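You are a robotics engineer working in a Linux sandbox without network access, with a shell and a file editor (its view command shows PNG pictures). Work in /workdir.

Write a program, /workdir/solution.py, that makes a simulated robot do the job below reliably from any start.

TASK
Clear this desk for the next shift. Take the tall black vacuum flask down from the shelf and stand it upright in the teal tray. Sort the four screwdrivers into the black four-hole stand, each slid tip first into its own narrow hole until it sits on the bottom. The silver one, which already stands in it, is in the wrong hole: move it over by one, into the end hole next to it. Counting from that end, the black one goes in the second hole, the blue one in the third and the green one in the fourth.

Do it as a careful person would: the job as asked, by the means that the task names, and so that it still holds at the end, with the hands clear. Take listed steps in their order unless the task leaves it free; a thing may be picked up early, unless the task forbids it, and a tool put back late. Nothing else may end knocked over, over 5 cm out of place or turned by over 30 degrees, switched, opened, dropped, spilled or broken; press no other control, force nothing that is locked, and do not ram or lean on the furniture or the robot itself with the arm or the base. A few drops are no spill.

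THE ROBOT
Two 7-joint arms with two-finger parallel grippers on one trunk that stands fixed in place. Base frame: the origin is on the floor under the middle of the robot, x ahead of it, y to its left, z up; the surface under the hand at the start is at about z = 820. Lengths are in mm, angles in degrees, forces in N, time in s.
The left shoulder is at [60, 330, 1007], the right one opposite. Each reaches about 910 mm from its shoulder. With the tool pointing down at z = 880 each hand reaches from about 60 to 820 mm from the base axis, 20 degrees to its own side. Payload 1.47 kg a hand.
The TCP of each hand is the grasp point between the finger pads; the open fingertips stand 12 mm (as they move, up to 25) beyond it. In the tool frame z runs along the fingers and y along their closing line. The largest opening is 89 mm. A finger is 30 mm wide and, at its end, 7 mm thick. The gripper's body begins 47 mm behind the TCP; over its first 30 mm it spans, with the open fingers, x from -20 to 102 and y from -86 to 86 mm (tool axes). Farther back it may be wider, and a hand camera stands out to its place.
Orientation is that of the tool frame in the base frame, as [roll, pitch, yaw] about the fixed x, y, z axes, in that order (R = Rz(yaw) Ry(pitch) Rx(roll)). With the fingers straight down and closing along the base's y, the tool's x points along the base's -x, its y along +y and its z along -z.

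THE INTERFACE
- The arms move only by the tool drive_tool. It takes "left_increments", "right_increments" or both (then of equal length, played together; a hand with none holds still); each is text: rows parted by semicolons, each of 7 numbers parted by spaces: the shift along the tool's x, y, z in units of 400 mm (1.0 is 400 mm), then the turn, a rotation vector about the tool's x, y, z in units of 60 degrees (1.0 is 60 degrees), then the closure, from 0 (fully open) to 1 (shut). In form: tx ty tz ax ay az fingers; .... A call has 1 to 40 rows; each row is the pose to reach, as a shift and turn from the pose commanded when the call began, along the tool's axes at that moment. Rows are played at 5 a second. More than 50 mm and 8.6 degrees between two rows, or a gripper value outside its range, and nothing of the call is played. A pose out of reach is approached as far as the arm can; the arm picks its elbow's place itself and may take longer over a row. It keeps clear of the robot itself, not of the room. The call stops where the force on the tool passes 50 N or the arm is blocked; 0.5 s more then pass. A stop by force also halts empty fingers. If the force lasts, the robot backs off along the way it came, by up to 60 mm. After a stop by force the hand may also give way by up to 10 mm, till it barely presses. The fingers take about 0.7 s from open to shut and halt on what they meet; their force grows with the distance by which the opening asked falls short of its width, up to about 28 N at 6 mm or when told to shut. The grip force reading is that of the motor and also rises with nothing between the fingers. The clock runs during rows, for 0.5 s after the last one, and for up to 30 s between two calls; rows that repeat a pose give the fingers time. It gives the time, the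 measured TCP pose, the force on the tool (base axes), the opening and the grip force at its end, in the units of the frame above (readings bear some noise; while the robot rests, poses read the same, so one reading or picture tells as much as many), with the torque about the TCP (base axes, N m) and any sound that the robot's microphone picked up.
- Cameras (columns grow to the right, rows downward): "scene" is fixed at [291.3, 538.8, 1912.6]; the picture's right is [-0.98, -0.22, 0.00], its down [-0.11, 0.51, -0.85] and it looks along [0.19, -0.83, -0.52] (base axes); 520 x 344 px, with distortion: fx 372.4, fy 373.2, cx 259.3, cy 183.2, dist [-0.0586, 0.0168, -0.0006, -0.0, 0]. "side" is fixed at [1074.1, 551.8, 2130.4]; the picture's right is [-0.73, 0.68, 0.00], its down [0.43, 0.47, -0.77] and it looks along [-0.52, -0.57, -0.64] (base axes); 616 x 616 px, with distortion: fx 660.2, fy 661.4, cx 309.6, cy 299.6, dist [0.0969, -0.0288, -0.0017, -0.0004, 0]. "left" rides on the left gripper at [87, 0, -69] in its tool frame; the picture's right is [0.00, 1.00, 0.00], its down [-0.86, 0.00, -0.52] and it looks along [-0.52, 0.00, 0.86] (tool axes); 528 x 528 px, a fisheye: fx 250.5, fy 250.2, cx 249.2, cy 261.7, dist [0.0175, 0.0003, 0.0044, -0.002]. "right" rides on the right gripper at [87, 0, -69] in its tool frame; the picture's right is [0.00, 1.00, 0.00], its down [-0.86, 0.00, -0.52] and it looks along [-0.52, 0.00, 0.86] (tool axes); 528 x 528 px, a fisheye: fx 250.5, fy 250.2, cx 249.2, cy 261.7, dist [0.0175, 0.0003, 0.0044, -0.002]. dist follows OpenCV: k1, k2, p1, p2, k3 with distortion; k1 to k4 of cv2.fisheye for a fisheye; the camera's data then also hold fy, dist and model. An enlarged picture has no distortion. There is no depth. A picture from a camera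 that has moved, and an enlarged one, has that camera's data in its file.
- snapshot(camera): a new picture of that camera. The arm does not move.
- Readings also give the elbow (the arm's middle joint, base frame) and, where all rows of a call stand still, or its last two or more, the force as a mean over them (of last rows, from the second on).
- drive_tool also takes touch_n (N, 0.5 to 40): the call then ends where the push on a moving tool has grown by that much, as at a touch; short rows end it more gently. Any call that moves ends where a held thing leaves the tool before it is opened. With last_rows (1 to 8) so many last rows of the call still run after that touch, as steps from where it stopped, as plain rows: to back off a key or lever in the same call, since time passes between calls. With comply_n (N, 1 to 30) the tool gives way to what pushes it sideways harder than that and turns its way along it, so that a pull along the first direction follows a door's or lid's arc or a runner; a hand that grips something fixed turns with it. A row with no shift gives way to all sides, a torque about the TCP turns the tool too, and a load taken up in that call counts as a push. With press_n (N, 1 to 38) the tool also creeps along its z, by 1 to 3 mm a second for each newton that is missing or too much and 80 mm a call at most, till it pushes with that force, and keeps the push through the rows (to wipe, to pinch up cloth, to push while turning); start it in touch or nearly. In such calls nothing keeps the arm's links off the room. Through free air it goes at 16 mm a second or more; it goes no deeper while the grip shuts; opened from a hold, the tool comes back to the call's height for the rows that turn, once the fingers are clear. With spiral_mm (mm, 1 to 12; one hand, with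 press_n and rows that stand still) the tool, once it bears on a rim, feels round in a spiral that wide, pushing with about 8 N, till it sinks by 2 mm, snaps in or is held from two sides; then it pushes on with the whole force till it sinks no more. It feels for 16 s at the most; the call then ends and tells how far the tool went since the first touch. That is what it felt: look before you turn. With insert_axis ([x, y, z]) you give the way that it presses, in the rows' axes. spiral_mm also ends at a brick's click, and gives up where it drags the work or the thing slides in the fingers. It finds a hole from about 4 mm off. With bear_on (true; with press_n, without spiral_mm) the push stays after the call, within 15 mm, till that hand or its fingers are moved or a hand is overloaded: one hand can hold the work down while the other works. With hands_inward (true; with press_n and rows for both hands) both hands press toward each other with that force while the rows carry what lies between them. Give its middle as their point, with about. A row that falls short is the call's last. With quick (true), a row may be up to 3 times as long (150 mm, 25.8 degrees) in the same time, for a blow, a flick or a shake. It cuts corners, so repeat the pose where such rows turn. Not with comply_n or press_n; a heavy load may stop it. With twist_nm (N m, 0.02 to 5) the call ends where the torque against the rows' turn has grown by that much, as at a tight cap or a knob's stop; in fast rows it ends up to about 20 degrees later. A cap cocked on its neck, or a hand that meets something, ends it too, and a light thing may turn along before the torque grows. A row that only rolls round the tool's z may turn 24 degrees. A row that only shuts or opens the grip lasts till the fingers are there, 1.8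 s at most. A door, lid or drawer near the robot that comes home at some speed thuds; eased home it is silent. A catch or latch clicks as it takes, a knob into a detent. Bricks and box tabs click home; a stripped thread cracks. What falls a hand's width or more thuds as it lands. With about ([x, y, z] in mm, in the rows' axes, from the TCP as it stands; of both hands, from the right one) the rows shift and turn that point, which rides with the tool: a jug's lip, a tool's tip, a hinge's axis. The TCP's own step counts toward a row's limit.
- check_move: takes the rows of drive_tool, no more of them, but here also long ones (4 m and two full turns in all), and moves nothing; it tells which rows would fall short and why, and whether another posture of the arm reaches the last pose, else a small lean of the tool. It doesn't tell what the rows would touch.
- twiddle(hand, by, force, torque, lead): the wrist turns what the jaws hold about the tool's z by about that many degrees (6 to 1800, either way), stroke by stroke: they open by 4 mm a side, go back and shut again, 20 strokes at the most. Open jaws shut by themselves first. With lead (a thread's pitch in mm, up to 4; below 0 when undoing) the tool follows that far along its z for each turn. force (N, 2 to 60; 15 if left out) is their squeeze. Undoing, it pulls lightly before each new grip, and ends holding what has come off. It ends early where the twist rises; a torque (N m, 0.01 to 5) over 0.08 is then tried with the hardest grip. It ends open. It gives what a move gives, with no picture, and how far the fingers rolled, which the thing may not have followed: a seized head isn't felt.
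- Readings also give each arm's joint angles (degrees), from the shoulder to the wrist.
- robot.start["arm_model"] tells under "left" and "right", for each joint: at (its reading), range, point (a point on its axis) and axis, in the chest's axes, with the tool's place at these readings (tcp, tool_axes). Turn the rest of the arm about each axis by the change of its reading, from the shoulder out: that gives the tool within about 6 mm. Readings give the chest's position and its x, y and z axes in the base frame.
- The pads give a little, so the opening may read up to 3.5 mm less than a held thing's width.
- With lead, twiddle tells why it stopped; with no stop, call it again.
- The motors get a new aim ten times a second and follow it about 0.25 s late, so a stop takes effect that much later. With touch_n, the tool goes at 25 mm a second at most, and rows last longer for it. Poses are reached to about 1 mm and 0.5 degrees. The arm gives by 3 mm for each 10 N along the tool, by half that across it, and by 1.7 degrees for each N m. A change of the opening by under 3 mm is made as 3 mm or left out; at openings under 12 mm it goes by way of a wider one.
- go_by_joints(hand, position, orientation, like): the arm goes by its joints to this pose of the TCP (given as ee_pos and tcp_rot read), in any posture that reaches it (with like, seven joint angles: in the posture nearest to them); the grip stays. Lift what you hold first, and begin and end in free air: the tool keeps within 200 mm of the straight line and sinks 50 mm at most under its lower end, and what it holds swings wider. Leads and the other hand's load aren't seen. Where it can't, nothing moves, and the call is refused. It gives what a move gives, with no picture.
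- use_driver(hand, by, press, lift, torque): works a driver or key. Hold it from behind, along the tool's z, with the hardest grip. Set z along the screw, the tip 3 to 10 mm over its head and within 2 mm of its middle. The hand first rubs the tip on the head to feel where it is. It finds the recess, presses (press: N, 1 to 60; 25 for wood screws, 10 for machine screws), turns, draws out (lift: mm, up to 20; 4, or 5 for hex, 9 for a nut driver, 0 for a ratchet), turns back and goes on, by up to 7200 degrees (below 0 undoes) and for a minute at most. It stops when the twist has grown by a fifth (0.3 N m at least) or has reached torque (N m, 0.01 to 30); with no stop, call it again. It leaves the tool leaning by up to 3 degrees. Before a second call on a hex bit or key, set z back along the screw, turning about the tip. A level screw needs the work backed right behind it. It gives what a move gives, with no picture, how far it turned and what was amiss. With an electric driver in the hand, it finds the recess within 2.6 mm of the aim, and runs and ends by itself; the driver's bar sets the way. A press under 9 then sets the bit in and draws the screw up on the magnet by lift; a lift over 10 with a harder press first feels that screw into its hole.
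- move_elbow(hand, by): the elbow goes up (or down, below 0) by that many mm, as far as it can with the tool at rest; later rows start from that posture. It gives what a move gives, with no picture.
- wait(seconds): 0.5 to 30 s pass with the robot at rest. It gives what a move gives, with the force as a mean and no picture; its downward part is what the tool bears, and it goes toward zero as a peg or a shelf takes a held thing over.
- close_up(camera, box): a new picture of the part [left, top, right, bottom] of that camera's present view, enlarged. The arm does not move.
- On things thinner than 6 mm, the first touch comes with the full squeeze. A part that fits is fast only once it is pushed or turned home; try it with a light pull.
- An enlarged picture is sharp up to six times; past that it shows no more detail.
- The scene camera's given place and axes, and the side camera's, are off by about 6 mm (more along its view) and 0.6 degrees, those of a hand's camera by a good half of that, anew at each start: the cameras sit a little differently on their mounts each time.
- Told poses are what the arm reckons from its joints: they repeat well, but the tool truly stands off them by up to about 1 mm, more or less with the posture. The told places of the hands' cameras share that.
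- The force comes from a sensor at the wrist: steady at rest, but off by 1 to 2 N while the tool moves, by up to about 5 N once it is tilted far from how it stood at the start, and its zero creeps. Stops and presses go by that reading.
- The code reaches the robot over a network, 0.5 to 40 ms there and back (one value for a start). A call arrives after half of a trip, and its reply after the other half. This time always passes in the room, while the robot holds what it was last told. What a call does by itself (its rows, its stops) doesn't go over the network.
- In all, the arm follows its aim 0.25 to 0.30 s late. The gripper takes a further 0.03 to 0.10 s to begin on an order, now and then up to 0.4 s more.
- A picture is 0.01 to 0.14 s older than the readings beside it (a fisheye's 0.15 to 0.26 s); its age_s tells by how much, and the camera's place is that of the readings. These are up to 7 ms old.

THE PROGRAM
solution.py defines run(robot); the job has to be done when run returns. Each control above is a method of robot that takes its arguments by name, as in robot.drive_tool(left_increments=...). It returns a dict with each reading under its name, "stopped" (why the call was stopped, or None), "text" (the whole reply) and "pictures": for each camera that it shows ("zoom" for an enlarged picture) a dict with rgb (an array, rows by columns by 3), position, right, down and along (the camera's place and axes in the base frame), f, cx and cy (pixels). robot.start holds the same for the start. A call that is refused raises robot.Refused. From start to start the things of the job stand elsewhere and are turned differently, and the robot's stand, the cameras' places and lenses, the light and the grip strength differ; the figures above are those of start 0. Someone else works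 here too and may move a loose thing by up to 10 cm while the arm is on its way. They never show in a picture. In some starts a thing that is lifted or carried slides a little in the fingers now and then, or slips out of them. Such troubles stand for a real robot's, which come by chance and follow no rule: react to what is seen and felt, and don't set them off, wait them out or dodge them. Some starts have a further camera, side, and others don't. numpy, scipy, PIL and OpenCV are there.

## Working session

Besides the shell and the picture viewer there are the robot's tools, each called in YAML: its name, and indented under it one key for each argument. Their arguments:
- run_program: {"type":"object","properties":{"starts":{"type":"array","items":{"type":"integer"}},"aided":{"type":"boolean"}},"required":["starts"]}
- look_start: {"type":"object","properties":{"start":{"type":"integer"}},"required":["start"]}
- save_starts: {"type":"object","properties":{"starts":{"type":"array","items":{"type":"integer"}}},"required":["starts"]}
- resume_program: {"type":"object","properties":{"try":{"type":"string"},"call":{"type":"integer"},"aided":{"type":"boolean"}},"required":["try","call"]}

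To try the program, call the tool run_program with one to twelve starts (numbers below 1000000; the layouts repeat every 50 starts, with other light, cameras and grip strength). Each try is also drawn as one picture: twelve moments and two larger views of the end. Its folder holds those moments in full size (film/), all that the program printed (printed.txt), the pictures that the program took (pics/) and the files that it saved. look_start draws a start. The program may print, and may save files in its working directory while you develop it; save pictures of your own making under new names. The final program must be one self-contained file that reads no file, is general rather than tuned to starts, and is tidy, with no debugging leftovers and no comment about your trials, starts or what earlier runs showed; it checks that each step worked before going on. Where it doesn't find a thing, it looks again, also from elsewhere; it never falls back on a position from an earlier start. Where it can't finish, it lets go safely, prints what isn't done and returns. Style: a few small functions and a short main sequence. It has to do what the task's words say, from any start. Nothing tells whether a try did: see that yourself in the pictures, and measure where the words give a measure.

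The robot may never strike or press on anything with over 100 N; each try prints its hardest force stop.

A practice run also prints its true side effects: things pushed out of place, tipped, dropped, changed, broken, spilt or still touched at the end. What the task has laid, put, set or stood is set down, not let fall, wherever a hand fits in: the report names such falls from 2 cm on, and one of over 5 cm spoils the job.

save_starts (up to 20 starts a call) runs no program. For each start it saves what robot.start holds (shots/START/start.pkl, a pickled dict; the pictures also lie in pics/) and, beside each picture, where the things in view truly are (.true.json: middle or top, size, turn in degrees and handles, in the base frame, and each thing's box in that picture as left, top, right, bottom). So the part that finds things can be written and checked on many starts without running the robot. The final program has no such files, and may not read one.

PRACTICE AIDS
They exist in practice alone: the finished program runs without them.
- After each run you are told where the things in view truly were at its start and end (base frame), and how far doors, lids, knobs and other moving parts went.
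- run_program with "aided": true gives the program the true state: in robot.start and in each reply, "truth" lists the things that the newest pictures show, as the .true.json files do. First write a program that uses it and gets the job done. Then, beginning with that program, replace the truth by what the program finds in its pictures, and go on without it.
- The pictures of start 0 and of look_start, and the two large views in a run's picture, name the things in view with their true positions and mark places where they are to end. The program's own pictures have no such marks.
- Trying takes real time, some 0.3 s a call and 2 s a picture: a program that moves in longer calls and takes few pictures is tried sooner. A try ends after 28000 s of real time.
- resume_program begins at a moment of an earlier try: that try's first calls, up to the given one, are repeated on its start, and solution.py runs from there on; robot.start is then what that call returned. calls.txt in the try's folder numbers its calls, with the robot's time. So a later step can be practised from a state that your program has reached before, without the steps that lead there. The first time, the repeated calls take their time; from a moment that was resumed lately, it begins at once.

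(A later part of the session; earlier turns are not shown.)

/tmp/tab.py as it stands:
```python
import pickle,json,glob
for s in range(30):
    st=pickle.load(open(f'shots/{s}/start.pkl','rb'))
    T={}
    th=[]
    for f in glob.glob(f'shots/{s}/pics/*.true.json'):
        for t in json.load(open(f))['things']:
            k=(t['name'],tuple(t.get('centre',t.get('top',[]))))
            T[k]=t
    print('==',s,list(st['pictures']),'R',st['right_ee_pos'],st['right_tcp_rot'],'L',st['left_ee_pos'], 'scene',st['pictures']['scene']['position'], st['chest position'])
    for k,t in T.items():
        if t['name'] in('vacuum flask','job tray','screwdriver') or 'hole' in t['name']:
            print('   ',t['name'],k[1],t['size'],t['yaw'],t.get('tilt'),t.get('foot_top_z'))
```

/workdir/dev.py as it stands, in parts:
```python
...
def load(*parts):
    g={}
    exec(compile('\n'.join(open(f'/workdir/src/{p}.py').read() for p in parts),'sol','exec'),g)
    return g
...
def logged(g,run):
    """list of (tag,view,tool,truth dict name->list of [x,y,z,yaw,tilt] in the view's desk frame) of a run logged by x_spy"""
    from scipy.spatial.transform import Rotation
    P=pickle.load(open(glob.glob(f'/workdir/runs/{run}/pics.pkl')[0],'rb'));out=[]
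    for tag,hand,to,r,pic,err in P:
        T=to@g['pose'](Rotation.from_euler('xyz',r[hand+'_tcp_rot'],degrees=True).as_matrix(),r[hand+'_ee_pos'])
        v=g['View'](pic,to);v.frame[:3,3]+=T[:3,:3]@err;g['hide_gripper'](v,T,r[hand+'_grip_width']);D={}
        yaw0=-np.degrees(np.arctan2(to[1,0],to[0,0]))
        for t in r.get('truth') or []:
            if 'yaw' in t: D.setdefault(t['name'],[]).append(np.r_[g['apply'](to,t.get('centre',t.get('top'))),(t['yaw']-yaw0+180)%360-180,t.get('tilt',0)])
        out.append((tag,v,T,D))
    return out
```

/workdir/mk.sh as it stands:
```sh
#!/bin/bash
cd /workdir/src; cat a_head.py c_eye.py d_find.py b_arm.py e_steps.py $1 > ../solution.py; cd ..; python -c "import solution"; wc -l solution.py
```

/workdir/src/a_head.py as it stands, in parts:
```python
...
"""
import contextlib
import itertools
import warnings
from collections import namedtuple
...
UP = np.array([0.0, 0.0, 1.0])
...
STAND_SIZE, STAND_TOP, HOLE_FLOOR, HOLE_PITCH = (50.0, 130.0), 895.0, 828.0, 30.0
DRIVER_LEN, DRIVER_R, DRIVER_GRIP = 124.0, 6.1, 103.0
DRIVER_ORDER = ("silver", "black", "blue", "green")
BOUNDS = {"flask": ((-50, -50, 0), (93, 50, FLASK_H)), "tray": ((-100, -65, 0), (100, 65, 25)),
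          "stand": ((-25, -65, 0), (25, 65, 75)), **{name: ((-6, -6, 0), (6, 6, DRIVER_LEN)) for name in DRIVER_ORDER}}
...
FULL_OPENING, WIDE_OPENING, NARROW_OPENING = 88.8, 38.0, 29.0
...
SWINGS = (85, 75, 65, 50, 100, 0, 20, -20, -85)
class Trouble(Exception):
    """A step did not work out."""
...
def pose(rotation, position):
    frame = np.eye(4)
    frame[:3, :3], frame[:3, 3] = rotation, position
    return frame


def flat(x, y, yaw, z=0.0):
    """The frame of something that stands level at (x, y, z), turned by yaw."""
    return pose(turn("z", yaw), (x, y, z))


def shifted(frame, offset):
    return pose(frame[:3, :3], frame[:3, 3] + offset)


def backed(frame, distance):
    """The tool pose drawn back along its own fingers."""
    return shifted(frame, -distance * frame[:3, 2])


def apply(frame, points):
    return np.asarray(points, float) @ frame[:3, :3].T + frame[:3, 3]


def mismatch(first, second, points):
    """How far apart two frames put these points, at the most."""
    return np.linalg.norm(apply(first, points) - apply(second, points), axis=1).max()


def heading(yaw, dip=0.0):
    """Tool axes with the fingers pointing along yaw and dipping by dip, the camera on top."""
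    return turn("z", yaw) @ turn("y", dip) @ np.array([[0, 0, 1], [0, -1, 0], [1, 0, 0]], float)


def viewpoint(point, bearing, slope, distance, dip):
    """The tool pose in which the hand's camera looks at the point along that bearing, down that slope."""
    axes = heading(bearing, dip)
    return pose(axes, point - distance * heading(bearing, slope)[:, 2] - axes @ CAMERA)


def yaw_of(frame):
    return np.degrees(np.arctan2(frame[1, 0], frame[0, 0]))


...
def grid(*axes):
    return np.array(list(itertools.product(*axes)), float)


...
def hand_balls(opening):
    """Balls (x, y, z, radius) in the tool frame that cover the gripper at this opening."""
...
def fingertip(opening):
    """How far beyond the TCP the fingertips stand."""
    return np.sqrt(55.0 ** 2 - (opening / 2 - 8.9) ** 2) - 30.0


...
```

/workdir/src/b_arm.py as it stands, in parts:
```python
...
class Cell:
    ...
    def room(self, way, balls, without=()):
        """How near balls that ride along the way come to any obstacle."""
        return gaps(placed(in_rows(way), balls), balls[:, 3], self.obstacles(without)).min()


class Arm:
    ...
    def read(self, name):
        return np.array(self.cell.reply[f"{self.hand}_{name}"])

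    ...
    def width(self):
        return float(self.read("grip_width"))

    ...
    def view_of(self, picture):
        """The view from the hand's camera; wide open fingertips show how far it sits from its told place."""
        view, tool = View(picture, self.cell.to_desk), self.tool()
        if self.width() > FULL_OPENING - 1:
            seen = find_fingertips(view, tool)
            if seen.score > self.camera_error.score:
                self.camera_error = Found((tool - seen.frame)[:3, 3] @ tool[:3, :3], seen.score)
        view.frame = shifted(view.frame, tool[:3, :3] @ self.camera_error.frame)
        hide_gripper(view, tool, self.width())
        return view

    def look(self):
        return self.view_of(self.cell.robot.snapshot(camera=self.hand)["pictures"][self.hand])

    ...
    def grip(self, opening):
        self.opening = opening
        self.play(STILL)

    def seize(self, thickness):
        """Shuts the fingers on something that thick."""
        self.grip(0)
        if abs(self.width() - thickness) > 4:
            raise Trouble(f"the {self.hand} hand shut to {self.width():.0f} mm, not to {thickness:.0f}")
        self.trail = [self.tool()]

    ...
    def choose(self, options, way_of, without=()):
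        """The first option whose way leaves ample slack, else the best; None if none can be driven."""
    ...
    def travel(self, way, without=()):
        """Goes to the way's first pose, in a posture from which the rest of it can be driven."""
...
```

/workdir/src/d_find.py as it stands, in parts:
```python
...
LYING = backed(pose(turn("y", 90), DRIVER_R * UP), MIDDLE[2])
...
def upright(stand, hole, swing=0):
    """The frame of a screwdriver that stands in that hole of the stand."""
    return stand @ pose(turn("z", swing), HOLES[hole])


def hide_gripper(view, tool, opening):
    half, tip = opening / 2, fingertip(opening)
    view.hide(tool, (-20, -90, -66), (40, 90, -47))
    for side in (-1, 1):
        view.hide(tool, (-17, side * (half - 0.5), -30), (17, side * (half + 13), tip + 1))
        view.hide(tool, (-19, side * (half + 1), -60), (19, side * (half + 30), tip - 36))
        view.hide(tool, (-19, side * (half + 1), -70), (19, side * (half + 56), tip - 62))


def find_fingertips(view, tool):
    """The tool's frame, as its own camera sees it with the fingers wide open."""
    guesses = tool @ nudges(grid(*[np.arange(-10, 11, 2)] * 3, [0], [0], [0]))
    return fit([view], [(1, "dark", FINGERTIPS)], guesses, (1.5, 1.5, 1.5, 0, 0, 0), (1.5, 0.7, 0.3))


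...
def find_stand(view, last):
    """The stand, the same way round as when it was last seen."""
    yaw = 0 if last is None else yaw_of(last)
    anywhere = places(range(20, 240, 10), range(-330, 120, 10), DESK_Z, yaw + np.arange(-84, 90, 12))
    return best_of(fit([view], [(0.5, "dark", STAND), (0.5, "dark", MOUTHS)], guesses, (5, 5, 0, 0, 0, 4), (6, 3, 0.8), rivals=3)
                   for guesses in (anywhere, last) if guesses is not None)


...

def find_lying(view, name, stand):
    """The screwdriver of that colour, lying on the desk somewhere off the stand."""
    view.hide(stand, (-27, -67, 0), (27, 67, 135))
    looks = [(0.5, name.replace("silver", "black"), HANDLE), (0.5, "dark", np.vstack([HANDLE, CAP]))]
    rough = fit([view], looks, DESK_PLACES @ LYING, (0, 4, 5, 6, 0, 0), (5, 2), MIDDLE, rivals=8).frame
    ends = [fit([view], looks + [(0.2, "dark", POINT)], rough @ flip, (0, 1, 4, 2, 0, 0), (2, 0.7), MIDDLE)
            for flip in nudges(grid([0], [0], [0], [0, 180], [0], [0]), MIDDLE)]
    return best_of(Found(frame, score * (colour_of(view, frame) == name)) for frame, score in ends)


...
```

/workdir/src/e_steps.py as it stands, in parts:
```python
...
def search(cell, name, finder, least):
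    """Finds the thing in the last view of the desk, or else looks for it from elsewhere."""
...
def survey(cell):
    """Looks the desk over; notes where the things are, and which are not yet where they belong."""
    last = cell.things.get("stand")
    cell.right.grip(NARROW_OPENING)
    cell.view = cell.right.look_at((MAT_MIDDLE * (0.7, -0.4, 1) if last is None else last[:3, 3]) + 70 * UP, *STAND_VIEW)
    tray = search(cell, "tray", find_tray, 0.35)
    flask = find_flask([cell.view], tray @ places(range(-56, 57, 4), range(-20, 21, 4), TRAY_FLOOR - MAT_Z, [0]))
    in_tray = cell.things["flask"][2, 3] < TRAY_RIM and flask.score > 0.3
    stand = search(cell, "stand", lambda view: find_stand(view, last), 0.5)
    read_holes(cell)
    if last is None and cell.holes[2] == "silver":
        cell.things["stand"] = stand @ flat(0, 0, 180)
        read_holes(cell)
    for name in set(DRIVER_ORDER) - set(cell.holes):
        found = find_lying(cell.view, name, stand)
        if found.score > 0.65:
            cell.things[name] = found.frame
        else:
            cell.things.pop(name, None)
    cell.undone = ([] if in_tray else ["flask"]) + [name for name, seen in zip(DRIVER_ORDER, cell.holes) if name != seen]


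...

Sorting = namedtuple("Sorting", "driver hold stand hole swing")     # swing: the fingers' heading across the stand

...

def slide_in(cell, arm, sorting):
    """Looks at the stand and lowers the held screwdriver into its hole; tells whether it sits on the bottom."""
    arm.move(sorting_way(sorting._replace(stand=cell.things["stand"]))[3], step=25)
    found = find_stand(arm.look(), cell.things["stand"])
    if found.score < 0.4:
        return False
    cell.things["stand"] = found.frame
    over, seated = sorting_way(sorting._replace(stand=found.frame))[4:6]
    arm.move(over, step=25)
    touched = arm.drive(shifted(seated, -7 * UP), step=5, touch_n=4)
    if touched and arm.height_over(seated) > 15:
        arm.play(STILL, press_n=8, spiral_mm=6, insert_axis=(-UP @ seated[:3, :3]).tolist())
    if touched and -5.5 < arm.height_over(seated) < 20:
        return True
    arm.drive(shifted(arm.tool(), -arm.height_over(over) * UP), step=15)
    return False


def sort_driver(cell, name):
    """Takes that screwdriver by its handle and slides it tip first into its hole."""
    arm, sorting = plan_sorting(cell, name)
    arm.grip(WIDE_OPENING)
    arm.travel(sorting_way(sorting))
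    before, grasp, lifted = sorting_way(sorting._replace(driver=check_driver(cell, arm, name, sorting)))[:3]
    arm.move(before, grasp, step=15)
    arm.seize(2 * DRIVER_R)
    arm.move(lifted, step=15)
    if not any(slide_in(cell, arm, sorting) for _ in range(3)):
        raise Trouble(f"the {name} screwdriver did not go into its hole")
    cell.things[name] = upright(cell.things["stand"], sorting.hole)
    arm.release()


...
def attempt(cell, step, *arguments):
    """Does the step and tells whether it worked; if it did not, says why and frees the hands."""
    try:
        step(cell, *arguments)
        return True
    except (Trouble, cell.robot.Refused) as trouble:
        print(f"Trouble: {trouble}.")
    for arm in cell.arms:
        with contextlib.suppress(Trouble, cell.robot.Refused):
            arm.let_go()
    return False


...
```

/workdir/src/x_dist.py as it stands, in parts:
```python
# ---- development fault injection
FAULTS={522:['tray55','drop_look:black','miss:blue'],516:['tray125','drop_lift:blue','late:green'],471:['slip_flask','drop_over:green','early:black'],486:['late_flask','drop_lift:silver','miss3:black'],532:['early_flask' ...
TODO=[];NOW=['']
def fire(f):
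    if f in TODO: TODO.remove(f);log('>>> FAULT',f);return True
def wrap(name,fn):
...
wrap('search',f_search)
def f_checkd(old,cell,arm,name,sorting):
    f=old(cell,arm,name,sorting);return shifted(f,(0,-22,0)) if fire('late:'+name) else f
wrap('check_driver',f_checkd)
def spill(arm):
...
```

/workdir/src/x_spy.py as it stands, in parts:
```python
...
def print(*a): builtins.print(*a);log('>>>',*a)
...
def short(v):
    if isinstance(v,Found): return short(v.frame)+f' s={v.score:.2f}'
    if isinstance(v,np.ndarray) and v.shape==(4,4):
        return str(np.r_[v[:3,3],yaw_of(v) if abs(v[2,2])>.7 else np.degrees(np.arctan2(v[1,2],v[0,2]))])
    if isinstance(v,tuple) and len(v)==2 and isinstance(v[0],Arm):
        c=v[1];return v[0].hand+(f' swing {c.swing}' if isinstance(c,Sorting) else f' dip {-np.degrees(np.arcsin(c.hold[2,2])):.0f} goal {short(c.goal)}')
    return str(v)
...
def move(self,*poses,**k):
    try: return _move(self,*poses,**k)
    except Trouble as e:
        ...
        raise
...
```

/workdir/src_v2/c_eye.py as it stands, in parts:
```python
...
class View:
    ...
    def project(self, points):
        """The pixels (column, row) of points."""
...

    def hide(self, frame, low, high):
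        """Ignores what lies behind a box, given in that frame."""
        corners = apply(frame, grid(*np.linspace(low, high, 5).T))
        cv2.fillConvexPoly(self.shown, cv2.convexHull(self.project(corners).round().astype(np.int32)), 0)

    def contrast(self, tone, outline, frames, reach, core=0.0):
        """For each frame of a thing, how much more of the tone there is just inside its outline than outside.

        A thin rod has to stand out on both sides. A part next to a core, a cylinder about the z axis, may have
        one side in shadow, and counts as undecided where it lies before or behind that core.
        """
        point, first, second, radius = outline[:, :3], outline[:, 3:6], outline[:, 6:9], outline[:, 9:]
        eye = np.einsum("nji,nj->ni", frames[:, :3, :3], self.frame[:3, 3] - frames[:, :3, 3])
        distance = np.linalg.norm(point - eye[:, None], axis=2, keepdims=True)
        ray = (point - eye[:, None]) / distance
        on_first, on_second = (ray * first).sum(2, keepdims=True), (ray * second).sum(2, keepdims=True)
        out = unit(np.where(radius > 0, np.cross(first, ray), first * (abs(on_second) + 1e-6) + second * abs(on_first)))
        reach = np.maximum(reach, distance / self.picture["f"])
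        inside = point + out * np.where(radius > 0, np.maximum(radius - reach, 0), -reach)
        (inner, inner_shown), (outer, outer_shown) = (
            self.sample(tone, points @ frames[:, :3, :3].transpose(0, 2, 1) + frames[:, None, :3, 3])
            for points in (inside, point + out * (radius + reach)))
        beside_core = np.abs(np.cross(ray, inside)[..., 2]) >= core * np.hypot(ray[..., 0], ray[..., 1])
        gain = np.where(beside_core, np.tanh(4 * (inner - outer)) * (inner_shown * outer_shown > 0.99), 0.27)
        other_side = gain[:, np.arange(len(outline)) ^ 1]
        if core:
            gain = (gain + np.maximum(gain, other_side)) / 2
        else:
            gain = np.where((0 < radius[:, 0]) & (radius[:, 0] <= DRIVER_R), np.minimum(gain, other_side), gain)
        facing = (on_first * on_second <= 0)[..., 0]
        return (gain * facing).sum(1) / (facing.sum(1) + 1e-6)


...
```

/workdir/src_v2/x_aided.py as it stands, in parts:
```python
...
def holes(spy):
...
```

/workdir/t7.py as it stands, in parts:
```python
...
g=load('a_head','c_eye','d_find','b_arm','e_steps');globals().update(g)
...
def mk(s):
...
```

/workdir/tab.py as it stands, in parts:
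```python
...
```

```bash
cd /workdir && for s in 79:black 207:blue 27:silver; do n=${s#*:}; echo "### $s"; sed -n "/FAULT drop/,\$p" runs/025_start${s%:*}/log.txt | grep -E "find_lying $n|>>>|== survey|plan_sorting $n" | sed -E 's/ +/ /g; s/flask\[.*sd/sd/; s/\[1[01][0-9], -[0-9]+, 8[89].,[^]]*\]//g; s/Trouble: //' | uniq | cut -c1-110 | head -24; done
```

```text
### 79:black
>>> FAULT drop_look:black
>>> the right hand lost what it held.
159 t=252 == survey sd[101, -262, 828, 176, 91][39, -274, 826, -97, 90][39, -325, 826, -90, 90]
 172 find_lying black [ 97.6 -325.3 826.1 86.3] s=1.11
 172 find_lying black [ 97.5 -325.3 826.1 86.3] s=1.11
 172 plan_sorting black right swing 85
 185 find_lying black [ 239.5 -175.5 826.1 -89.8] s=0.29
>>> the black screwdriver is not where it was.
185 t=284 == survey sd[101, -262, 828, 176, 91][39, -274, 826, -97, 90][39, -325, 826, -90, 90]
 198 find_lying black [ 97.7 -325.1 826.1 86.3] s=1.10
 198 find_lying black [ 97.9 -325.1 826.1 86.3] s=1.10
 198 plan_sorting black right swing 85
 210 find_lying black [ 239.9 -333.9 826.1 88.8] s=0.27
>>> the black screwdriver is not where it was.
210 t=319 == survey sd[101, -262, 828, 176, 91][39, -274, 826, -97, 90][39, -325, 826, -90, 90]
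 222 find_lying black [ 97.8 -325.3 826.1 86.2] s=1.11
>>> FAULT miss:blue
249 t=398 == survey sd[102, -252, 827, 176, 90][39, -325, 826, -90, 90]
 264 find_lying black [ 96.7 -316.7 826.1 85.4] s=1.11
294 t=471 == survey sd[102, -252, 827, 176, 90]
 307 find_lying black [ 95.7 -316.3 826.1 85. ] s=1.11
 307 find_lying black [ 95.8 -316.2 826.1 85. ] s=1.11
>>> no hand can get the black screwdriver to its hole.
307 t=484 == survey sd[102, -252, 827, 176, 90]
### 207:blue
>>> FAULT drop_lift:blue
>>> the right hand lost what it held.
182 t=268 == survey sd[78, -310, 827, -90, 90][39, -325, 826, -90, 90]
 195 find_lying blue [ 140.5 -311.5 826.1 179.5] s=0.75
 195 find_lying blue [ 140.7 -311.5 826.1 179.5] s=0.75
>>> no hand can get the blue screwdriver to its hole.
195 t=284 == survey sd[78, -310, 827, -90, 90][39, -325, 826, -90, 90]
 199 find_lying blue [ 139. -313.2 826.1 179.6] s=0.74
 199 find_lying blue [ 139. -313.5 826.1 179.4] s=0.74
>>> no hand can get the blue screwdriver to its hole.
199 t=289 == survey sd[78, -310, 827, -90, 90][39, -325, 826, -90, 90]
 203 find_lying blue [ 140.1 -311.2 826.1 179.9] s=0.72
>>> FAULT late:green
>>> the right arm fell short of its aim: out of reach.
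227 t=328 == survey sd[78, -310, 827, -90, 90][41, -326, 826, -89, 90]
 239 find_lying blue [ 139.2 -292.9 826.1 176.4] s=0.62
260 t=379 == survey sd[80, -293, 827, 88, 90]
 276 find_lying blue [ 141.9 -297. 826.1 177.7] s=0.62
 276 find_lying blue [ 142. -297. 826.1 177.7] s=0.62
 288 find_lying blue [ 137.5 -327.6 826.1 160.8] s=0.21
 293 find_lying blue [ 142.6 -295.4 826.1 178. ] s=0.62
 298 find_lying blue [ 241. -428.7 826.1 89.5] s=0.00
>>> the blue one is nowhere to be seen.
298 t=423 == survey sd[80, -293, 827, 88, 90]
### 27:silver
>>> FAULT drop_look:silver
>>> the right hand lost what it held.
119 t=157 == survey sd[93, -269, 828, -36, 92][41, -206, 826, 87, 91][38, -278, 826, -102, 90][39, -325, 826, 
 130 find_lying silver [ -62.3 -203.7 826.1 -3.6] s=0.67
 130 find_lying silver [ -62.3 -203.7 826.1 -3.8] s=0.66
 130 plan_sorting silver right swing 0
 141 find_lying silver [ -27.4 -203.1 826.1 -7. ] s=0.00
>>> the silver screwdriver is not where it was.
141 t=187 == survey sd[93, -269, 828, -36, 92][41, -206, 826, 87, 91][38, -278, 826, -102, 90][39, -325, 826, 
 148 find_lying silver [ -63.5 -204.9 826.1 -3.5] s=0.65
 148 find_lying silver [ -63.5 -204.7 826.1 -3.8] s=0.64
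 156 find_lying silver [ 151.2 -225.7 826.1 170.3] s=0.49
 163 find_lying silver [ 104. -211.2 826.1 177.5] s=0.80
 163 plan_sorting silver right swing 0
 183 find_lying silver [-25.5 -14.8 826.1 -0.6] s=0.20
>>> the silver screwdriver is not where it was.
183 t=234 == survey sd[93, -269, 828, -36, 92][41, -206, 826, 87, 91][38, -278, 826, -102, 90][39, -325, 826, 
 196 find_lying silver [ -62.8 -202.6 826.1 -4.2] s=0.62
>>> the black screwdriver is not where it was.
229 t=286 == survey sd[93, -269, 828, -36, 92][41, -206, 826, 87, 91][38, -278, 826, -102, 90][39, -325, 826, 
 238 find_lying silver [ -63.9 -203. 826.1 -3.7] s=0.66
>>> the black screwdriver is not where it was.
256 t=319 == survey sd[93, -269, 828, -36, 92][41, -206, 826, 87, 91][38, -278, 826, -102, 90][39, -325, 826, 
 268 find_lying silver [ -63.8 -203.3 826.1 -3.9] s=0.63
```

```bash
cd /workdir && rm -rf src_v3 && cp -r src src_v3 && python - <<'E'
def sub(f,a,b):
    s=open(f).read();assert s.count(a)==1,(f,a,s.count(a));open(f,'w').write(s.replace(a,b))
def cut(f,a,b,new):
    s=open(f).read();i=s.index(a);j=s.index(b,i);open(f,'w').write(s[:i]+new+s[j:])
A,B,C,D,E=(f'src/{n}.py' for n in('a_head','b_arm','c_eye','d_find','e_steps'))
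sub(A,'import contextlib\n','import contextlib\nimport copy\n')
cut(C,'    def hide(','    def contrast','''    def ignoring(self, boxes):
        """The same view, less what lies behind the boxes (frame, low corner, high corner)."""
        view = copy.copy(self)
        view.shown = self.shown.copy()
        for frame, low, high in boxes:
            pixels = self.project(apply(frame, grid(*np.linspace(low, high, 5).T)))
            cv2.fillConvexPoly(view.shown, cv2.convexHull(pixels.round().astype(np.int32)), 0)
        return view

''')
cut(D,'def hide_gripper','def find_fingertips','''def gripper_boxes(tool, opening):
    """Boxes around what the hand's camera sees of its own gripper."""
    half, tip = opening / 2, fingertip(opening)
    boxes = [(tool, (-20, -90, -66), (40, 90, -47))]
    for side in (-1, 1):
        boxes += [(tool, (-17, side * (half - 0.5), -30), (17, side * (half + 13), tip + 1)),
                  (tool, (-19, side * (half + 1), -60), (19, side * (half + 30), tip - 36)),
                  (tool, (-19, side * (half + 1), -70), (19, side * (half + 56), tip - 62))]
    return boxes


''')
sub(B,'''        hide_gripper(view, tool, self.width())
        return view
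''','''        return view.ignoring(gripper_boxes(tool, self.width()))
''')
sub(D,'''def find_lying(view, name, stand):
    """The screwdriver of that colour, lying on the desk somewhere off the stand."""
    view.hide(stand, (-27, -67, 0), (27, 67, 135))
''','''def find_lying(view, name, things):
    """The screwdriver of that colour, lying on the desk somewhere off the stand and the other screwdrivers."""
    view = view.ignoring((things[other], *np.add(BOUNDS[other], [[-2], [2]]))
                         for other in ("stand", *DRIVER_ORDER) if other in things and other != name)
''')
sub(E,'''    for name in set(DRIVER_ORDER) - set(cell.holes):
        found = find_lying(cell.view, name, stand)
        if found.score > 0.65:
            cell.things[name] = found.frame
        else:
            cell.things.pop(name, None)
''','''    cell.things = {name: frame for name, frame in cell.things.items() if name not in DRIVER_ORDER or name in cell.holes}
    for name in DRIVER_ORDER[::-1]:
        found = name not in cell.holes and find_lying(cell.view, name, cell.things)
        if found and found.score > 0.55:
            cell.things[name] = found.frame
''')
cut(E,'Sorting = namedtuple','def slide_in','''# The screwdriver's frame, the tool in that frame, the stand's frame, the hole, the fingers' heading across the
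# stand, and how far the wrist turns first so as to get there the long way round.
Sorting = namedtuple("Sorting", "driver hold stand hole swing spin")


def sorting_way(sorting):
    """From before the screwdriver, up and round, to a view of the stand, over the hole and into it, and away."""
    grasp, seated = sorting.driver @ sorting.hold, upright(sorting.stand, sorting.hole, sorting.swing) @ sorting.hold
    turned = shifted(grasp, (LIFT + abs(sorting.spin) / 2) * UP) @ flat(0, 0, sorting.spin)
    lookout = viewpoint(sorting.stand[:3, 3] + 75 * UP, yaw_of(sorting.stand) + sorting.swing, 65, 290, 45)
    return [backed(grasp, 85), grasp, shifted(grasp, LIFT * UP), turned,
            lookout, shifted(seated, LIFT * UP), seated, backed(seated, 75)]


def has_room(cell, name, sorting):
    """Whether the hand, and the screwdriver in it, stay clear of everything on the way."""
    way = sorting_way(sorting)
    held = np.column_stack([apply(np.linalg.inv(sorting.hold), grid([0], [0], range(5, 120, 15))), np.full(8, 5)])
    return cell.room(way, hand_balls(NARROW_OPENING), [name]) > -3 and cell.room(way[2:6], held, [name]) > 0


def plan_sorting(cell, name):
    """An arm and how it takes that screwdriver, from the desk or from a wrong hole, to its own hole."""
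    stand, hole = cell.things["stand"], DRIVER_ORDER.index(name)
    if cell.holes[hole]:
        raise Trouble(f"the {cell.holes[hole]} screwdriver is in the {name} one's hole")
    if name in cell.holes:
        hold = backed(pose(heading(0, 30), DRIVER_GRIP * UP), 10)
        options = [Sorting(upright(stand, cell.holes.index(name), swing), hold, stand, hole, swing, 0)
                   for swing in SWINGS]
    else:
        driver = search(cell, name, lambda view: find_lying(view, name, cell.things), 0.55)
        hold = backed(pose(heading(0), DRIVER_GRIP * UP), 19.4)
        options = [Sorting(driver, hold, stand, hole, swing, spin) for swing in SWINGS for spin in (0, 120, -120)]
    options = [option for option in options if has_room(cell, name, option)]
    for arm in cell.arms:
        sorting = arm.choose(options, sorting_way)
        if sorting:
            return arm, sorting
    raise Trouble(f"no hand can get the {name} screwdriver to its hole")


def reach_driver(cell, name):
    """Brings a hand before that screwdriver, anew till a look from there shows it where it was thought to be."""
    for _ in range(3):
        arm, sorting = plan_sorting(cell, name)
        arm.grip(WIDE_OPENING)
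        arm.travel(sorting_way(sorting))
        cell.view = arm.look()
        if name in cell.holes:
            stand, score = find_stand(cell.view, sorting.stand)
            if score < 0.3:
                break
            cell.things["stand"], driver = stand, upright(stand, cell.holes.index(name), sorting.swing)
        else:
            driver, score = find_lying(cell.view, name, cell.things)
            if score < 0.55:
                continue
        if mismatch(driver, sorting.driver, [40 * UP, DRIVER_LEN * UP]) < 15:
            return arm, sorting._replace(driver=driver)
    raise Trouble(f"the {name} screwdriver is not where it was")


''')
sub(E,'stand=cell.things["stand"]))[3], step=25)','stand=cell.things["stand"]))[4], step=25)')
sub(E,'stand=found.frame))[4:6]','stand=found.frame))[5:7]')
cut(E,'''    arm, sorting = plan_sorting(cell, name)
    arm.grip(WIDE_OPENING)
    arm.travel(sorting_way(sorting))
    before''','    if not any(slide_in','''    arm, sorting = reach_driver(cell, name)
    before, grasp, lifted, turned = sorting_way(sorting)[:4]
    arm.grip(NARROW_OPENING)
    arm.move(before, grasp, step=15)
    arm.seize(2 * DRIVER_R)
    arm.move(lifted, turned, step=15)
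''')
sub(A,'DRIVER_LEN, DRIVER_R, DRIVER_GRIP = 124.0, 6.1, 103.0','DRIVER_LEN, DRIVER_R, DRIVER_GRIP, LIFT = 124.0, 6.1, 103.0, 92.0')
sub('dev.py',"g['hide_gripper'](v,T,r[hand+'_grip_width']);D={}","v=v.ignoring(g['gripper_boxes'](T,r[hand+'_grip_width']));D={}")
sub('src/x_dist.py','''def f_checkd(old,cell,arm,name,sorting):
    f=old(cell,arm,name,sorting);return shifted(f,(0,-22,0)) if fire('late:'+name) else f
wrap('check_driver',f_checkd)''','''def f_checkd(old,cell,name):
    a,f=old(cell,name);return a,(f._replace(driver=shifted(f.driver,(0,25,0))) if fire('late:'+name) else f)
wrap('reach_driver',f_checkd)''')
sub('src/x_spy.py',"f' swing {c.swing}'","f' swing {c.swing}'+(f'/{c.spin}' if c.spin else '')")
E
cat > t23.py <<'E'
from t7 import *
import sys
g['search']=lambda cell,name,*a:cell.things[name]
for s in map(int,sys.argv[1:]):
    c=mk(s);c.things['flask']=flat(110,105,-70,828);r=[];t=time.time()
    for k,n in enumerate(DRIVER_ORDER):
        arm,so=plan_sorting(c,n);r.append(f'{arm.hand[0]}{so.swing}/{so.spin}')
        c.things[n]=upright(c.things['stand'],k);c.holes=[*DRIVER_ORDER[:k+1]]+[None]*(3-k)
    r.append(f'{time.time()-t:.0f}s |');c.holes[3]=None
    for yaw in range(0,360,45):
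        c.things['green']=flat(90,-280,yaw,820)@LYING
        try: arm,so=plan_sorting(c,'green');r.append(f'{yaw}:{arm.hand[0]}{so.swing}/{so.spin}')
        except Trouble: r.append(f'{yaw}:NO')
    print(s,*r,f'{time.time()-t:.0f}s',flush=True)
E
python t23.py 25 3 11 > v/a.txt & python t23.py 24 5 8 > v/b.txt; wait; cat v/a.txt v/b.txt
```

```text
25 r85/0 r85/0 r85/0 r85/0 2s | 0:r85/0 45:r85/0 90:r85/0 135:r85/0 180:r85/0 225:r85/-120 270:r85/0 315:r85/0 8s
3 r85/0 r85/0 r85/0 r85/0 2s | 0:r85/0 45:r85/0 90:r85/0 135:r85/0 180:r85/0 225:r85/-120 270:r85/0 315:r85/0 8s
11 r75/0 r85/0 r85/0 r85/0 2s | 0:NO 45:NO 90:NO 135:r75/0 180:r65/0 225:r0/0 270:r85/0 315:NO 31s
24 r85/0 r85/0 r85/0 r85/0 2s | 0:r85/0 45:r85/0 90:r85/0 135:r85/0 180:r85/0 225:r85/-120 270:r85/0 315:r85/0 8s
5 r85/0 r85/0 r85/0 r85/0 2s | 0:r85/0 45:r85/0 90:r85/0 135:r85/0 180:r85/0 225:r85/-120 270:r85/0 315:r85/0 8s
8 r85/0 r85/0 r85/0 r85/0 2s | 0:r85/0 45:r85/0 90:r85/0 135:r85/0 180:r85/0 225:r85/-120 270:r85/0 315:r85/0 8s
```

```bash
cd /workdir && sed -i "s/486:\['late_flask','drop_lift:silver','miss3:black'\]/486:['late_flask','drop_look:green','miss3:black']/; s/'drop_look:silver','drop_over:blue'\]/'drop_look:silver']/" src/x_dist.py && ./mk.sh "x_spy.py x_dist.py"
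```

```text
1279 solution.py
```

run_program:
  starts: [79,207,25,27]
  aided: true

```text
start 79: the program ran to its end; ended at 508 s after 317 calls; force stops 0; side effects: none; picture: runs/026_start79/film.png
truly, at the start (base frame, mm): vacuum flask middle [522.0, -682.0, 1416.0], turned -137.0 degrees; job tray middle [771.0, -346.0, 836.0], turned -135.0 degrees; screwdriver middle [622.0, -471.0, 890.0], turned -135.0 degrees; desk stand hole one top [640.0, -449.0, 828.0], turned -135.0 degrees; screwdriver middle [473.0, -515.0, 826.0], turned -135.0 degrees; desk stand hole two top [619.0, -470.0, 828.0], turned -135.0 degrees; screwdriver middle [437.0, -550.0, 826.0], turned -135.0 degrees; desk stand hole three top [598.0, -491.0, 828.0], turned -135.0 degrees; screwdriver middle [402.0, -586.0, 826.0], turned -135.0 degrees; desk stand hole four top [576.0, -513.0, 828.0], turned -135.0 degrees; light bar wall switch middle [398.0, -879.0, 1067.0], turned to 12.0 degrees (shut -12.0, open 12.0); solder reel middle [226.0, -1117.0, 1353.0], turned -135.0 degrees; ceramic fuse middle [64.0, -771.0, 824.0], turned -115.0 degrees; solder reel middle [226.0, -1117.0, 1379.0], turned -95.0 degrees; lithium cell middle [230.0, -930.0, 852.0], turned -135.0 degrees; contact plate middle [106.0, -884.0, 832.0], turned -135.0 degrees
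truly, at the end (base frame, mm): vacuum flask middle [760.0, -361.0, 934.0], turned -115.0 degrees; job tray middle [771.0, -346.0, 836.0], turned -135.0 degrees; screwdriver middle [640.0, -447.0, 890.0], turned -137.0 degrees; desk stand hole one top [640.0, -449.0, 828.0], turned -135.0 degrees; screwdriver middle [616.0, -470.0, 889.0], turned -68.0 degrees; desk stand hole two top [619.0, -470.0, 828.0], turned -135.0 degrees; screwdriver middle [597.0, -494.0, 890.0], turned 128.0 degrees; desk stand hole three top [597.0, -492.0, 828.0], turned -135.0 degrees; screwdriver middle [577.0, -510.0, 890.0], turned 69.0 degrees; desk stand hole four top [576.0, -513.0, 828.0], turned -135.0 degrees; screwdriver stand middle [608.0, -481.0, 857.0], turned -135.0 degrees; hot air wand cord middle [743.0, -375.0, 1198.0]; shelf power supply power switch middle [659.0, -410.0, 1335.0], turned to 12.0 degrees (shut -12.0, open 12.0); shelf power supply output button middle [611.0, -459.0, 1378.0], slid to -0.0 (shut 0.0, open 3.0); shelf power supply voltage dial middle [645.0, -415.0, 1374.0], turned to 120.0 degrees (shut 0.0, open 240.0)
truly, parts that move: light bar wall switch turns from -12 (shut) to 12 (open) degrees: 12 at the start, 12 to 12 on the way, 12 at the end; shelf power supply output button slides from 0 (shut) to 3 (open) mm: -0 at the start, -0 to -0 on the way, -0 at the end; shelf power supply power switch turns from -12 (shut) to 12 (open) degrees: 12 at the start, 12 to 12 on the way, 12 at the end; shelf power supply voltage dial turns from 0 (shut) to 240 (open) degrees: 120 at the start, 120 to 120 on the way, 120 at the end; wide rework station iron heat dial turns from 0 (shut) to 240 (open) degrees: 0 at the start, 0 to 0 on the way, 0 at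 the end; stereo microscope focus knob turns from 0 (shut) to 240 (open) degrees: 0 at the start, 0 to 0 on the way, 0 at the end; stereo microscope ring light switch turns from -12 (shut) to 12 (open) degrees: -12 at the start, -12 to -12 on the way, -12 at the end; wide rework station iron switch turns from -12 (shut) to 12 (open) degrees: -12 at the start, -12 to -12 on the way, -12 at the end
Trouble: the flask did not come down on its place.
Trouble: the right hand lost what it held.
Done: the flask stands in the tray and the screwdrivers are sorted.

start 207: the program ran to its end; ended at 553 s after 428 calls; force stops 0; side effects: none; picture: runs/026_start207/film.png
truly, at the start (base frame, mm): vacuum flask middle [516.0, -719.0, 1416.0], turned -126.0 degrees; job tray middle [771.0, -346.0, 836.0], turned -135.0 degrees; screwdriver middle [622.0, -471.0, 890.0], turned -135.0 degrees; desk stand hole one top [640.0, -449.0, 828.0], turned -135.0 degrees; screwdriver middle [473.0, -515.0, 826.0], turned -135.0 degrees; desk stand hole two top [619.0, -470.0, 828.0], turned -135.0 degrees; screwdriver middle [437.0, -550.0, 826.0], turned -135.0 degrees; desk stand hole three top [598.0, -491.0, 828.0], turned -135.0 degrees; screwdriver middle [402.0, -586.0, 826.0], turned -135.0 degrees; desk stand hole four top [576.0, -513.0, 828.0], turned -135.0 degrees; light bar wall switch middle [398.0, -879.0, 1067.0], turned to 12.0 degrees (shut -12.0, open 12.0); solder reel middle [226.0, -1117.0, 1353.0], turned -135.0 degrees; ceramic fuse middle [64.0, -771.0, 824.0], turned -115.0 degrees; solder reel middle [226.0, -1117.0, 1379.0], turned -95.0 degrees; lithium cell middle [230.0, -930.0, 852.0], turned -135.0 degrees; contact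 plate middle [106.0, -884.0, 832.0], turned -135.0 degrees
truly, at the end (base frame, mm): vacuum flask middle [747.0, -340.0, 934.0], turned -111.0 degrees; job tray middle [771.0, -346.0, 836.0], turned -135.0 degrees; screwdriver middle [643.0, -449.0, 890.0], turned -138.0 degrees; desk stand hole one top [640.0, -449.0, 828.0], turned -135.0 degrees; screwdriver middle [620.0, -468.0, 890.0], turned 131.0 degrees; desk stand hole two top [619.0, -470.0, 828.0], turned -135.0 degrees; screwdriver middle [568.0, -557.0, 827.0], turned -147.0 degrees; desk stand hole three top [598.0, -491.0, 828.0], turned -135.0 degrees; screwdriver middle [579.0, -512.0, 890.0], turned 131.0 degrees; desk stand hole four top [576.0, -513.0, 828.0], turned -135.0 degrees; screwdriver stand middle [608.0, -481.0, 857.0], turned -135.0 degrees; hot air wand cord middle [743.0, -375.0, 1198.0]; shelf power supply power switch middle [659.0, -410.0, 1335.0], turned to 12.0 degrees (shut -12.0, open 12.0); shelf power supply output button middle [611.0, -459.0, 1378.0], slid to -0.0 (shut 0.0, open 3.0); shelf power supply voltage dial middle [645.0, -415.0, 1374.0], turned to 120.0 degrees (shut 0.0, open 240.0)
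truly, parts that move: light bar wall switch turns from -12 (shut) to 12 (open) degrees: 12 at the start, 12 to 12 on the way, 12 at the end; shelf power supply output button slides from 0 (shut) to 3 (open) mm: -0 at the start, -0 to -0 on the way, -0 at the end; shelf power supply power switch turns from -12 (shut) to 12 (open) degrees: 12 at the start, 12 to 12 on the way, 12 at the end; shelf power supply voltage dial turns from 0 (shut) to 240 (open) degrees: 120 at the start, 120 to 120 on the way, 120 at the end; wide rework station iron heat dial turns from 0 (shut) to 240 (open) degrees: 0 at the start, 0 to 0 on the way, 0 at the end; stereo microscope focus knob turns from 0 (shut) to 240 (open) degrees: 0 at the start, 0 to 0 on the way, 0 at the end; stereo microscope ring light switch turns from -12 (shut) to 12 (open) degrees: -12 at the start, -12 to -12 on the way, -12 at the end; wide rework station iron switch turns from -12 (shut) to 12 (open) degrees: -12 at the start, -12 to -12 on the way, -12 at the end
Trouble: the right hand lost what it held.
Trouble: the blue one is nowhere to be seen.
Trouble: the blue one is nowhere to be seen.
Trouble: the right hand shut to 0 mm, not to 12.
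Trouble: the blue one is nowhere to be seen.
Trouble: the blue one is nowhere to be seen.
Trouble: the blue one is nowhere to be seen.
Not done: blue.

start 25: the program ran to its end; ended at 544 s after 330 calls; force stops 0; side effects: none; picture: runs/026_start25/film.png
truly, at the start (base frame, mm): vacuum flask middle [486.0, -735.0, 1416.0], turned -151.0 degrees; job tray middle [771.0, -346.0, 836.0], turned -135.0 degrees; screwdriver middle [622.0, -471.0, 890.0], turned -135.0 degrees; desk stand hole one top [640.0, -449.0, 828.0], turned -135.0 degrees; screwdriver middle [473.0, -515.0, 826.0], turned -135.0 degrees; desk stand hole two top [619.0, -470.0, 828.0], turned -135.0 degrees; screwdriver middle [437.0, -550.0, 826.0], turned -135.0 degrees; desk stand hole three top [598.0, -491.0, 828.0], turned -135.0 degrees; screwdriver middle [402.0, -586.0, 826.0], turned -135.0 degrees; desk stand hole four top [576.0, -513.0, 828.0], turned -135.0 degrees; solder reel middle [226.0, -1117.0, 1353.0], turned -135.0 degrees; ceramic fuse middle [64.0, -771.0, 824.0], turned -115.0 degrees; solder reel middle [226.0, -1117.0, 1379.0], turned -95.0 degrees; lithium cell middle [230.0, -930.0, 852.0], turned -135.0 degrees; contact plate middle [106.0, -884.0, 832.0], turned -135.0 degrees
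truly, at the end (base frame, mm): vacuum flask middle [764.0, -365.0, 934.0], turned -115.0 degrees; job tray middle [771.0, -346.0, 836.0], turned -135.0 degrees; screwdriver middle [641.0, -446.0, 890.0], turned -109.0 degrees; desk stand hole one top [640.0, -449.0, 828.0], turned -135.0 degrees; screwdriver middle [620.0, -468.0, 890.0], turned 131.0 degrees; desk stand hole two top [619.0, -470.0, 828.0], turned -135.0 degrees; screwdriver middle [600.0, -491.0, 890.0], turned 133.0 degrees; desk stand hole three top [598.0, -491.0, 828.0], turned -135.0 degrees; screwdriver middle [575.0, -513.0, 890.0], turned 1.0 degrees; desk stand hole four top [576.0, -512.0, 828.0], turned -135.0 degrees; screwdriver stand middle [608.0, -481.0, 857.0], turned -135.0 degrees; hot air wand cord middle [743.0, -375.0, 1198.0]; shelf power supply power switch middle [659.0, -410.0, 1335.0], turned to 12.0 degrees (shut -12.0, open 12.0); shelf power supply output button middle [611.0, -459.0, 1378.0], slid to -0.0 (shut 0.0, open 3.0); shelf power supply voltage dial middle [645.0, -415.0, 1374.0], turned to 120.0 degrees (shut 0.0, open 240.0)
truly, parts that move: shelf power supply output button slides from 0 (shut) to 3 (open) mm: -0 at the start, -0 to -0 on the way, -0 at the end; shelf power supply power switch turns from -12 (shut) to 12 (open) degrees: 12 at the start, 12 to 12 on the way, 12 at the end; shelf power supply voltage dial turns from 0 (shut) to 240 (open) degrees: 120 at the start, 120 to 120 on the way, 120 at the end; wide rework station iron heat dial turns from 0 (shut) to 240 (open) degrees: 0 at the start, 0 to 0 on the way, 0 at the end; stereo microscope focus knob turns from 0 (shut) to 240 (open) degrees: 0 at the start, 0 to 0 on the way, 0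 at the end; stereo microscope ring light switch turns from -12 (shut) to 12 (open) degrees: -12 at the start, -12 to -12 on the way, -12 at the end; wide rework station iron switch turns from -12 (shut) to 12 (open) degrees: -12 at the start, -12 to -12 on the way, -12 at the end
Trouble: the right hand shut to 0 mm, not to 15.
Trouble: the black screwdriver did not go into its hole.
Trouble: the right hand lost what it held.
Done: the flask stands in the tray and the screwdrivers are sorted.

start 27: the program ran to its end; ended at 530 s after 391 calls; force stops 0; side effects: none; picture: runs/026_start27/film.png
truly, at the start (base frame, mm): vacuum flask middle [532.0, -692.0, 1416.0], turned -146.0 degrees; job tray middle [771.0, -346.0, 836.0], turned -135.0 degrees; screwdriver middle [622.0, -471.0, 890.0], turned -135.0 degrees; desk stand hole one top [640.0, -449.0, 828.0], turned -135.0 degrees; screwdriver middle [473.0, -515.0, 826.0], turned -135.0 degrees; desk stand hole two top [619.0, -470.0, 828.0], turned -135.0 degrees; screwdriver middle [437.0, -550.0, 826.0], turned -135.0 degrees; desk stand hole three top [598.0, -491.0, 828.0], turned -135.0 degrees; screwdriver middle [402.0, -586.0, 826.0], turned -135.0 degrees; desk stand hole four top [576.0, -513.0, 828.0], turned -135.0 degrees; light bar wall switch middle [398.0, -879.0, 1067.0], turned to 12.0 degrees (shut -12.0, open 12.0); solder reel middle [226.0, -1117.0, 1353.0], turned -135.0 degrees; ceramic fuse middle [64.0, -771.0, 824.0], turned -115.0 degrees; solder reel middle [226.0, -1117.0, 1379.0], turned -95.0 degrees; lithium cell middle [230.0, -930.0, 852.0], turned -135.0 degrees; contact plate middle [106.0, -884.0, 832.0], turned -135.0 degrees
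truly, at the end (base frame, mm): vacuum flask middle [768.0, -362.0, 934.0], turned -116.0 degrees; job tray middle [771.0, -346.0, 836.0], turned -135.0 degrees; screwdriver middle [536.0, -563.0, 827.0], turned -129.0 degrees; desk stand hole one top [640.0, -449.0, 828.0], turned -134.0 degrees; screwdriver middle [616.0, -471.0, 890.0], turned 123.0 degrees; desk stand hole two top [619.0, -471.0, 828.0], turned -134.0 degrees; screwdriver middle [601.0, -492.0, 890.0], turned 132.0 degrees; desk stand hole three top [598.0, -492.0, 828.0], turned -134.0 degrees; screwdriver middle [575.0, -514.0, 890.0], turned 70.0 degrees; desk stand hole four top [577.0, -514.0, 828.0], turned -134.0 degrees; screwdriver stand middle [609.0, -481.0, 857.0], turned -134.0 degrees; hot air wand cord middle [742.0, -375.0, 1198.0]; shelf power supply power switch middle [659.0, -410.0, 1335.0], turned to 12.0 degrees (shut -12.0, open 12.0); shelf power supply output button middle [611.0, -459.0, 1378.0], slid to -0.0 (shut 0.0, open 3.0); shelf power supply voltage dial middle [645.0, -415.0, 1374.0], turned to 120.0 degrees (shut 0.0, open 240.0)
truly, parts that move: light bar wall switch turns from -12 (shut) to 12 (open) degrees: 12 at the start, 12 to 12 on the way, 12 at the end; shelf power supply output button slides from 0 (shut) to 3 (open) mm: -0 at the start, -0 to -0 on the way, -0 at the end; shelf power supply power switch turns from -12 (shut) to 12 (open) degrees: 12 at the start, 12 to 12 on the way, 12 at the end; shelf power supply voltage dial turns from 0 (shut) to 240 (open) degrees: 120 at the start, 120 to 120 on the way, 120 at the end; wide rework station iron heat dial turns from 0 (shut) to 240 (open) degrees: 0 at the start, 0 to 0 on the way, 0 at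 the end; stereo microscope focus knob turns from 0 (shut) to 240 (open) degrees: 0 at the start, 0 to 0 on the way, 0 at the end; stereo microscope ring light switch turns from -12 (shut) to 12 (open) degrees: -12 at the start, -12 to -12 on the way, -12 at the end; wide rework station iron switch turns from -12 (shut) to 12 (open) degrees: -12 at the start, -12 to -12 on the way, -12 at the end
Trouble: the flask is not where it was.
Trouble: the right hand lost what it held.
Trouble: the silver one is nowhere to be seen.
Trouble: the silver one is nowhere to be seen.
Trouble: no hand can get the silver screwdriver to its hole.
Trouble: the silver one is nowhere to be seen.
Trouble: the silver one is nowhere to be seen.
Not done: silver.
```

```bash
cd /workdir && for s in 207:blue 27:silver; do n=${s#*:}; echo "### $s"; sed -n "/FAULT drop/,\$p" runs/026_start${s%:*}/log.txt | grep -E "find_lying $n|== survey" | sed -E 's/ +/ /g; s/flask\[.*sd/sd/; s/\[1[01][0-9], -[0-9]+, 8[89].,[^]]*\]//g; s/Trouble: //' | cut -c1-100 | head -8; done
cat > t24.py <<'E'
from dev import *
import cv2
g=load('a_head','c_eye','d_find');globals().update(g)
rows=[]
for run,p in (('026_start207',(182,-245,826)),('026_start27',(150,-225,826))):
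    L=[l for l in logged(g,run) if 'search' in l[0] or 'survey' in l[0]][-4:];ims=[]
    for tag,v,T,D in L:
        d=[x for x in D['screwdriver'] if x[4]>45][0];u=v.project(d[:3]).round().astype(int)
        im=(255*(v.picture['rgb'][...,::-1]/255.)**.8).astype(np.uint8)
        ims.append(cv2.resize(cv2.getRectSubPix(im,(100,100),(float(u[0]),float(u[1]))),None,fx=3,fy=3,interpolation=cv2.INTER_CUBIC))
    rows.append(np.hstack(ims))
cv2.imwrite('v/m.png',np.vstack(rows))
E
python t24.py
```

```text
### 207:blue
192 t=274 == survey sd[135, -187, 827, -102, 90][39, -325, 826, -90, 90]
 205 find_lying blue [ 242.7 -545.6 826.1 92.1] s=0.00
 205 find_lying blue [ 242.2 -533.9 826.1 90.6] s=0.00
 213 find_lying blue [ 233.2 -210.2 826.1 166.5] s=0.00
 219 find_lying blue [ 236.8 -218.8 826.1 161.6] s=0.00
 224 find_lying blue [ 242.4 -369.5 826.1 90.9] s=0.00
224 t=309 == survey sd[135, -187, 827, -102, 90][39, -325, 826, -90, 90]
 230 find_lying blue [ 242.3 -450. 826.1 91.1] s=0.00
### 27:silver
123 t=169 == survey sd[117, -214, 827, -84, 90][35, -233, 826, -102, 91][38, -275, 826, -90, 90][39,
 135 find_lying silver [ 244.1 -403.5 826.1 91.1] s=0.00
 135 find_lying silver [ 244.6 -404.6 826.1 91.3] s=0.00
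 152 find_lying silver [-19.7 -6.4 826.1 0.6] s=0.19
 157 find_lying silver [ 58.1 -228.8 826.1 7.1] s=0.51
 163 find_lying silver [ 242.3 -365.7 826.1 90.2] s=0.19
163 t=216 == survey sd[117, -214, 827, -84, 90][35, -233, 826, -102, 91][38, -275, 826, -90, 90][39,
 173 find_lying silver [ 264.4 -222.7 826.1 173.7] s=0.00
```

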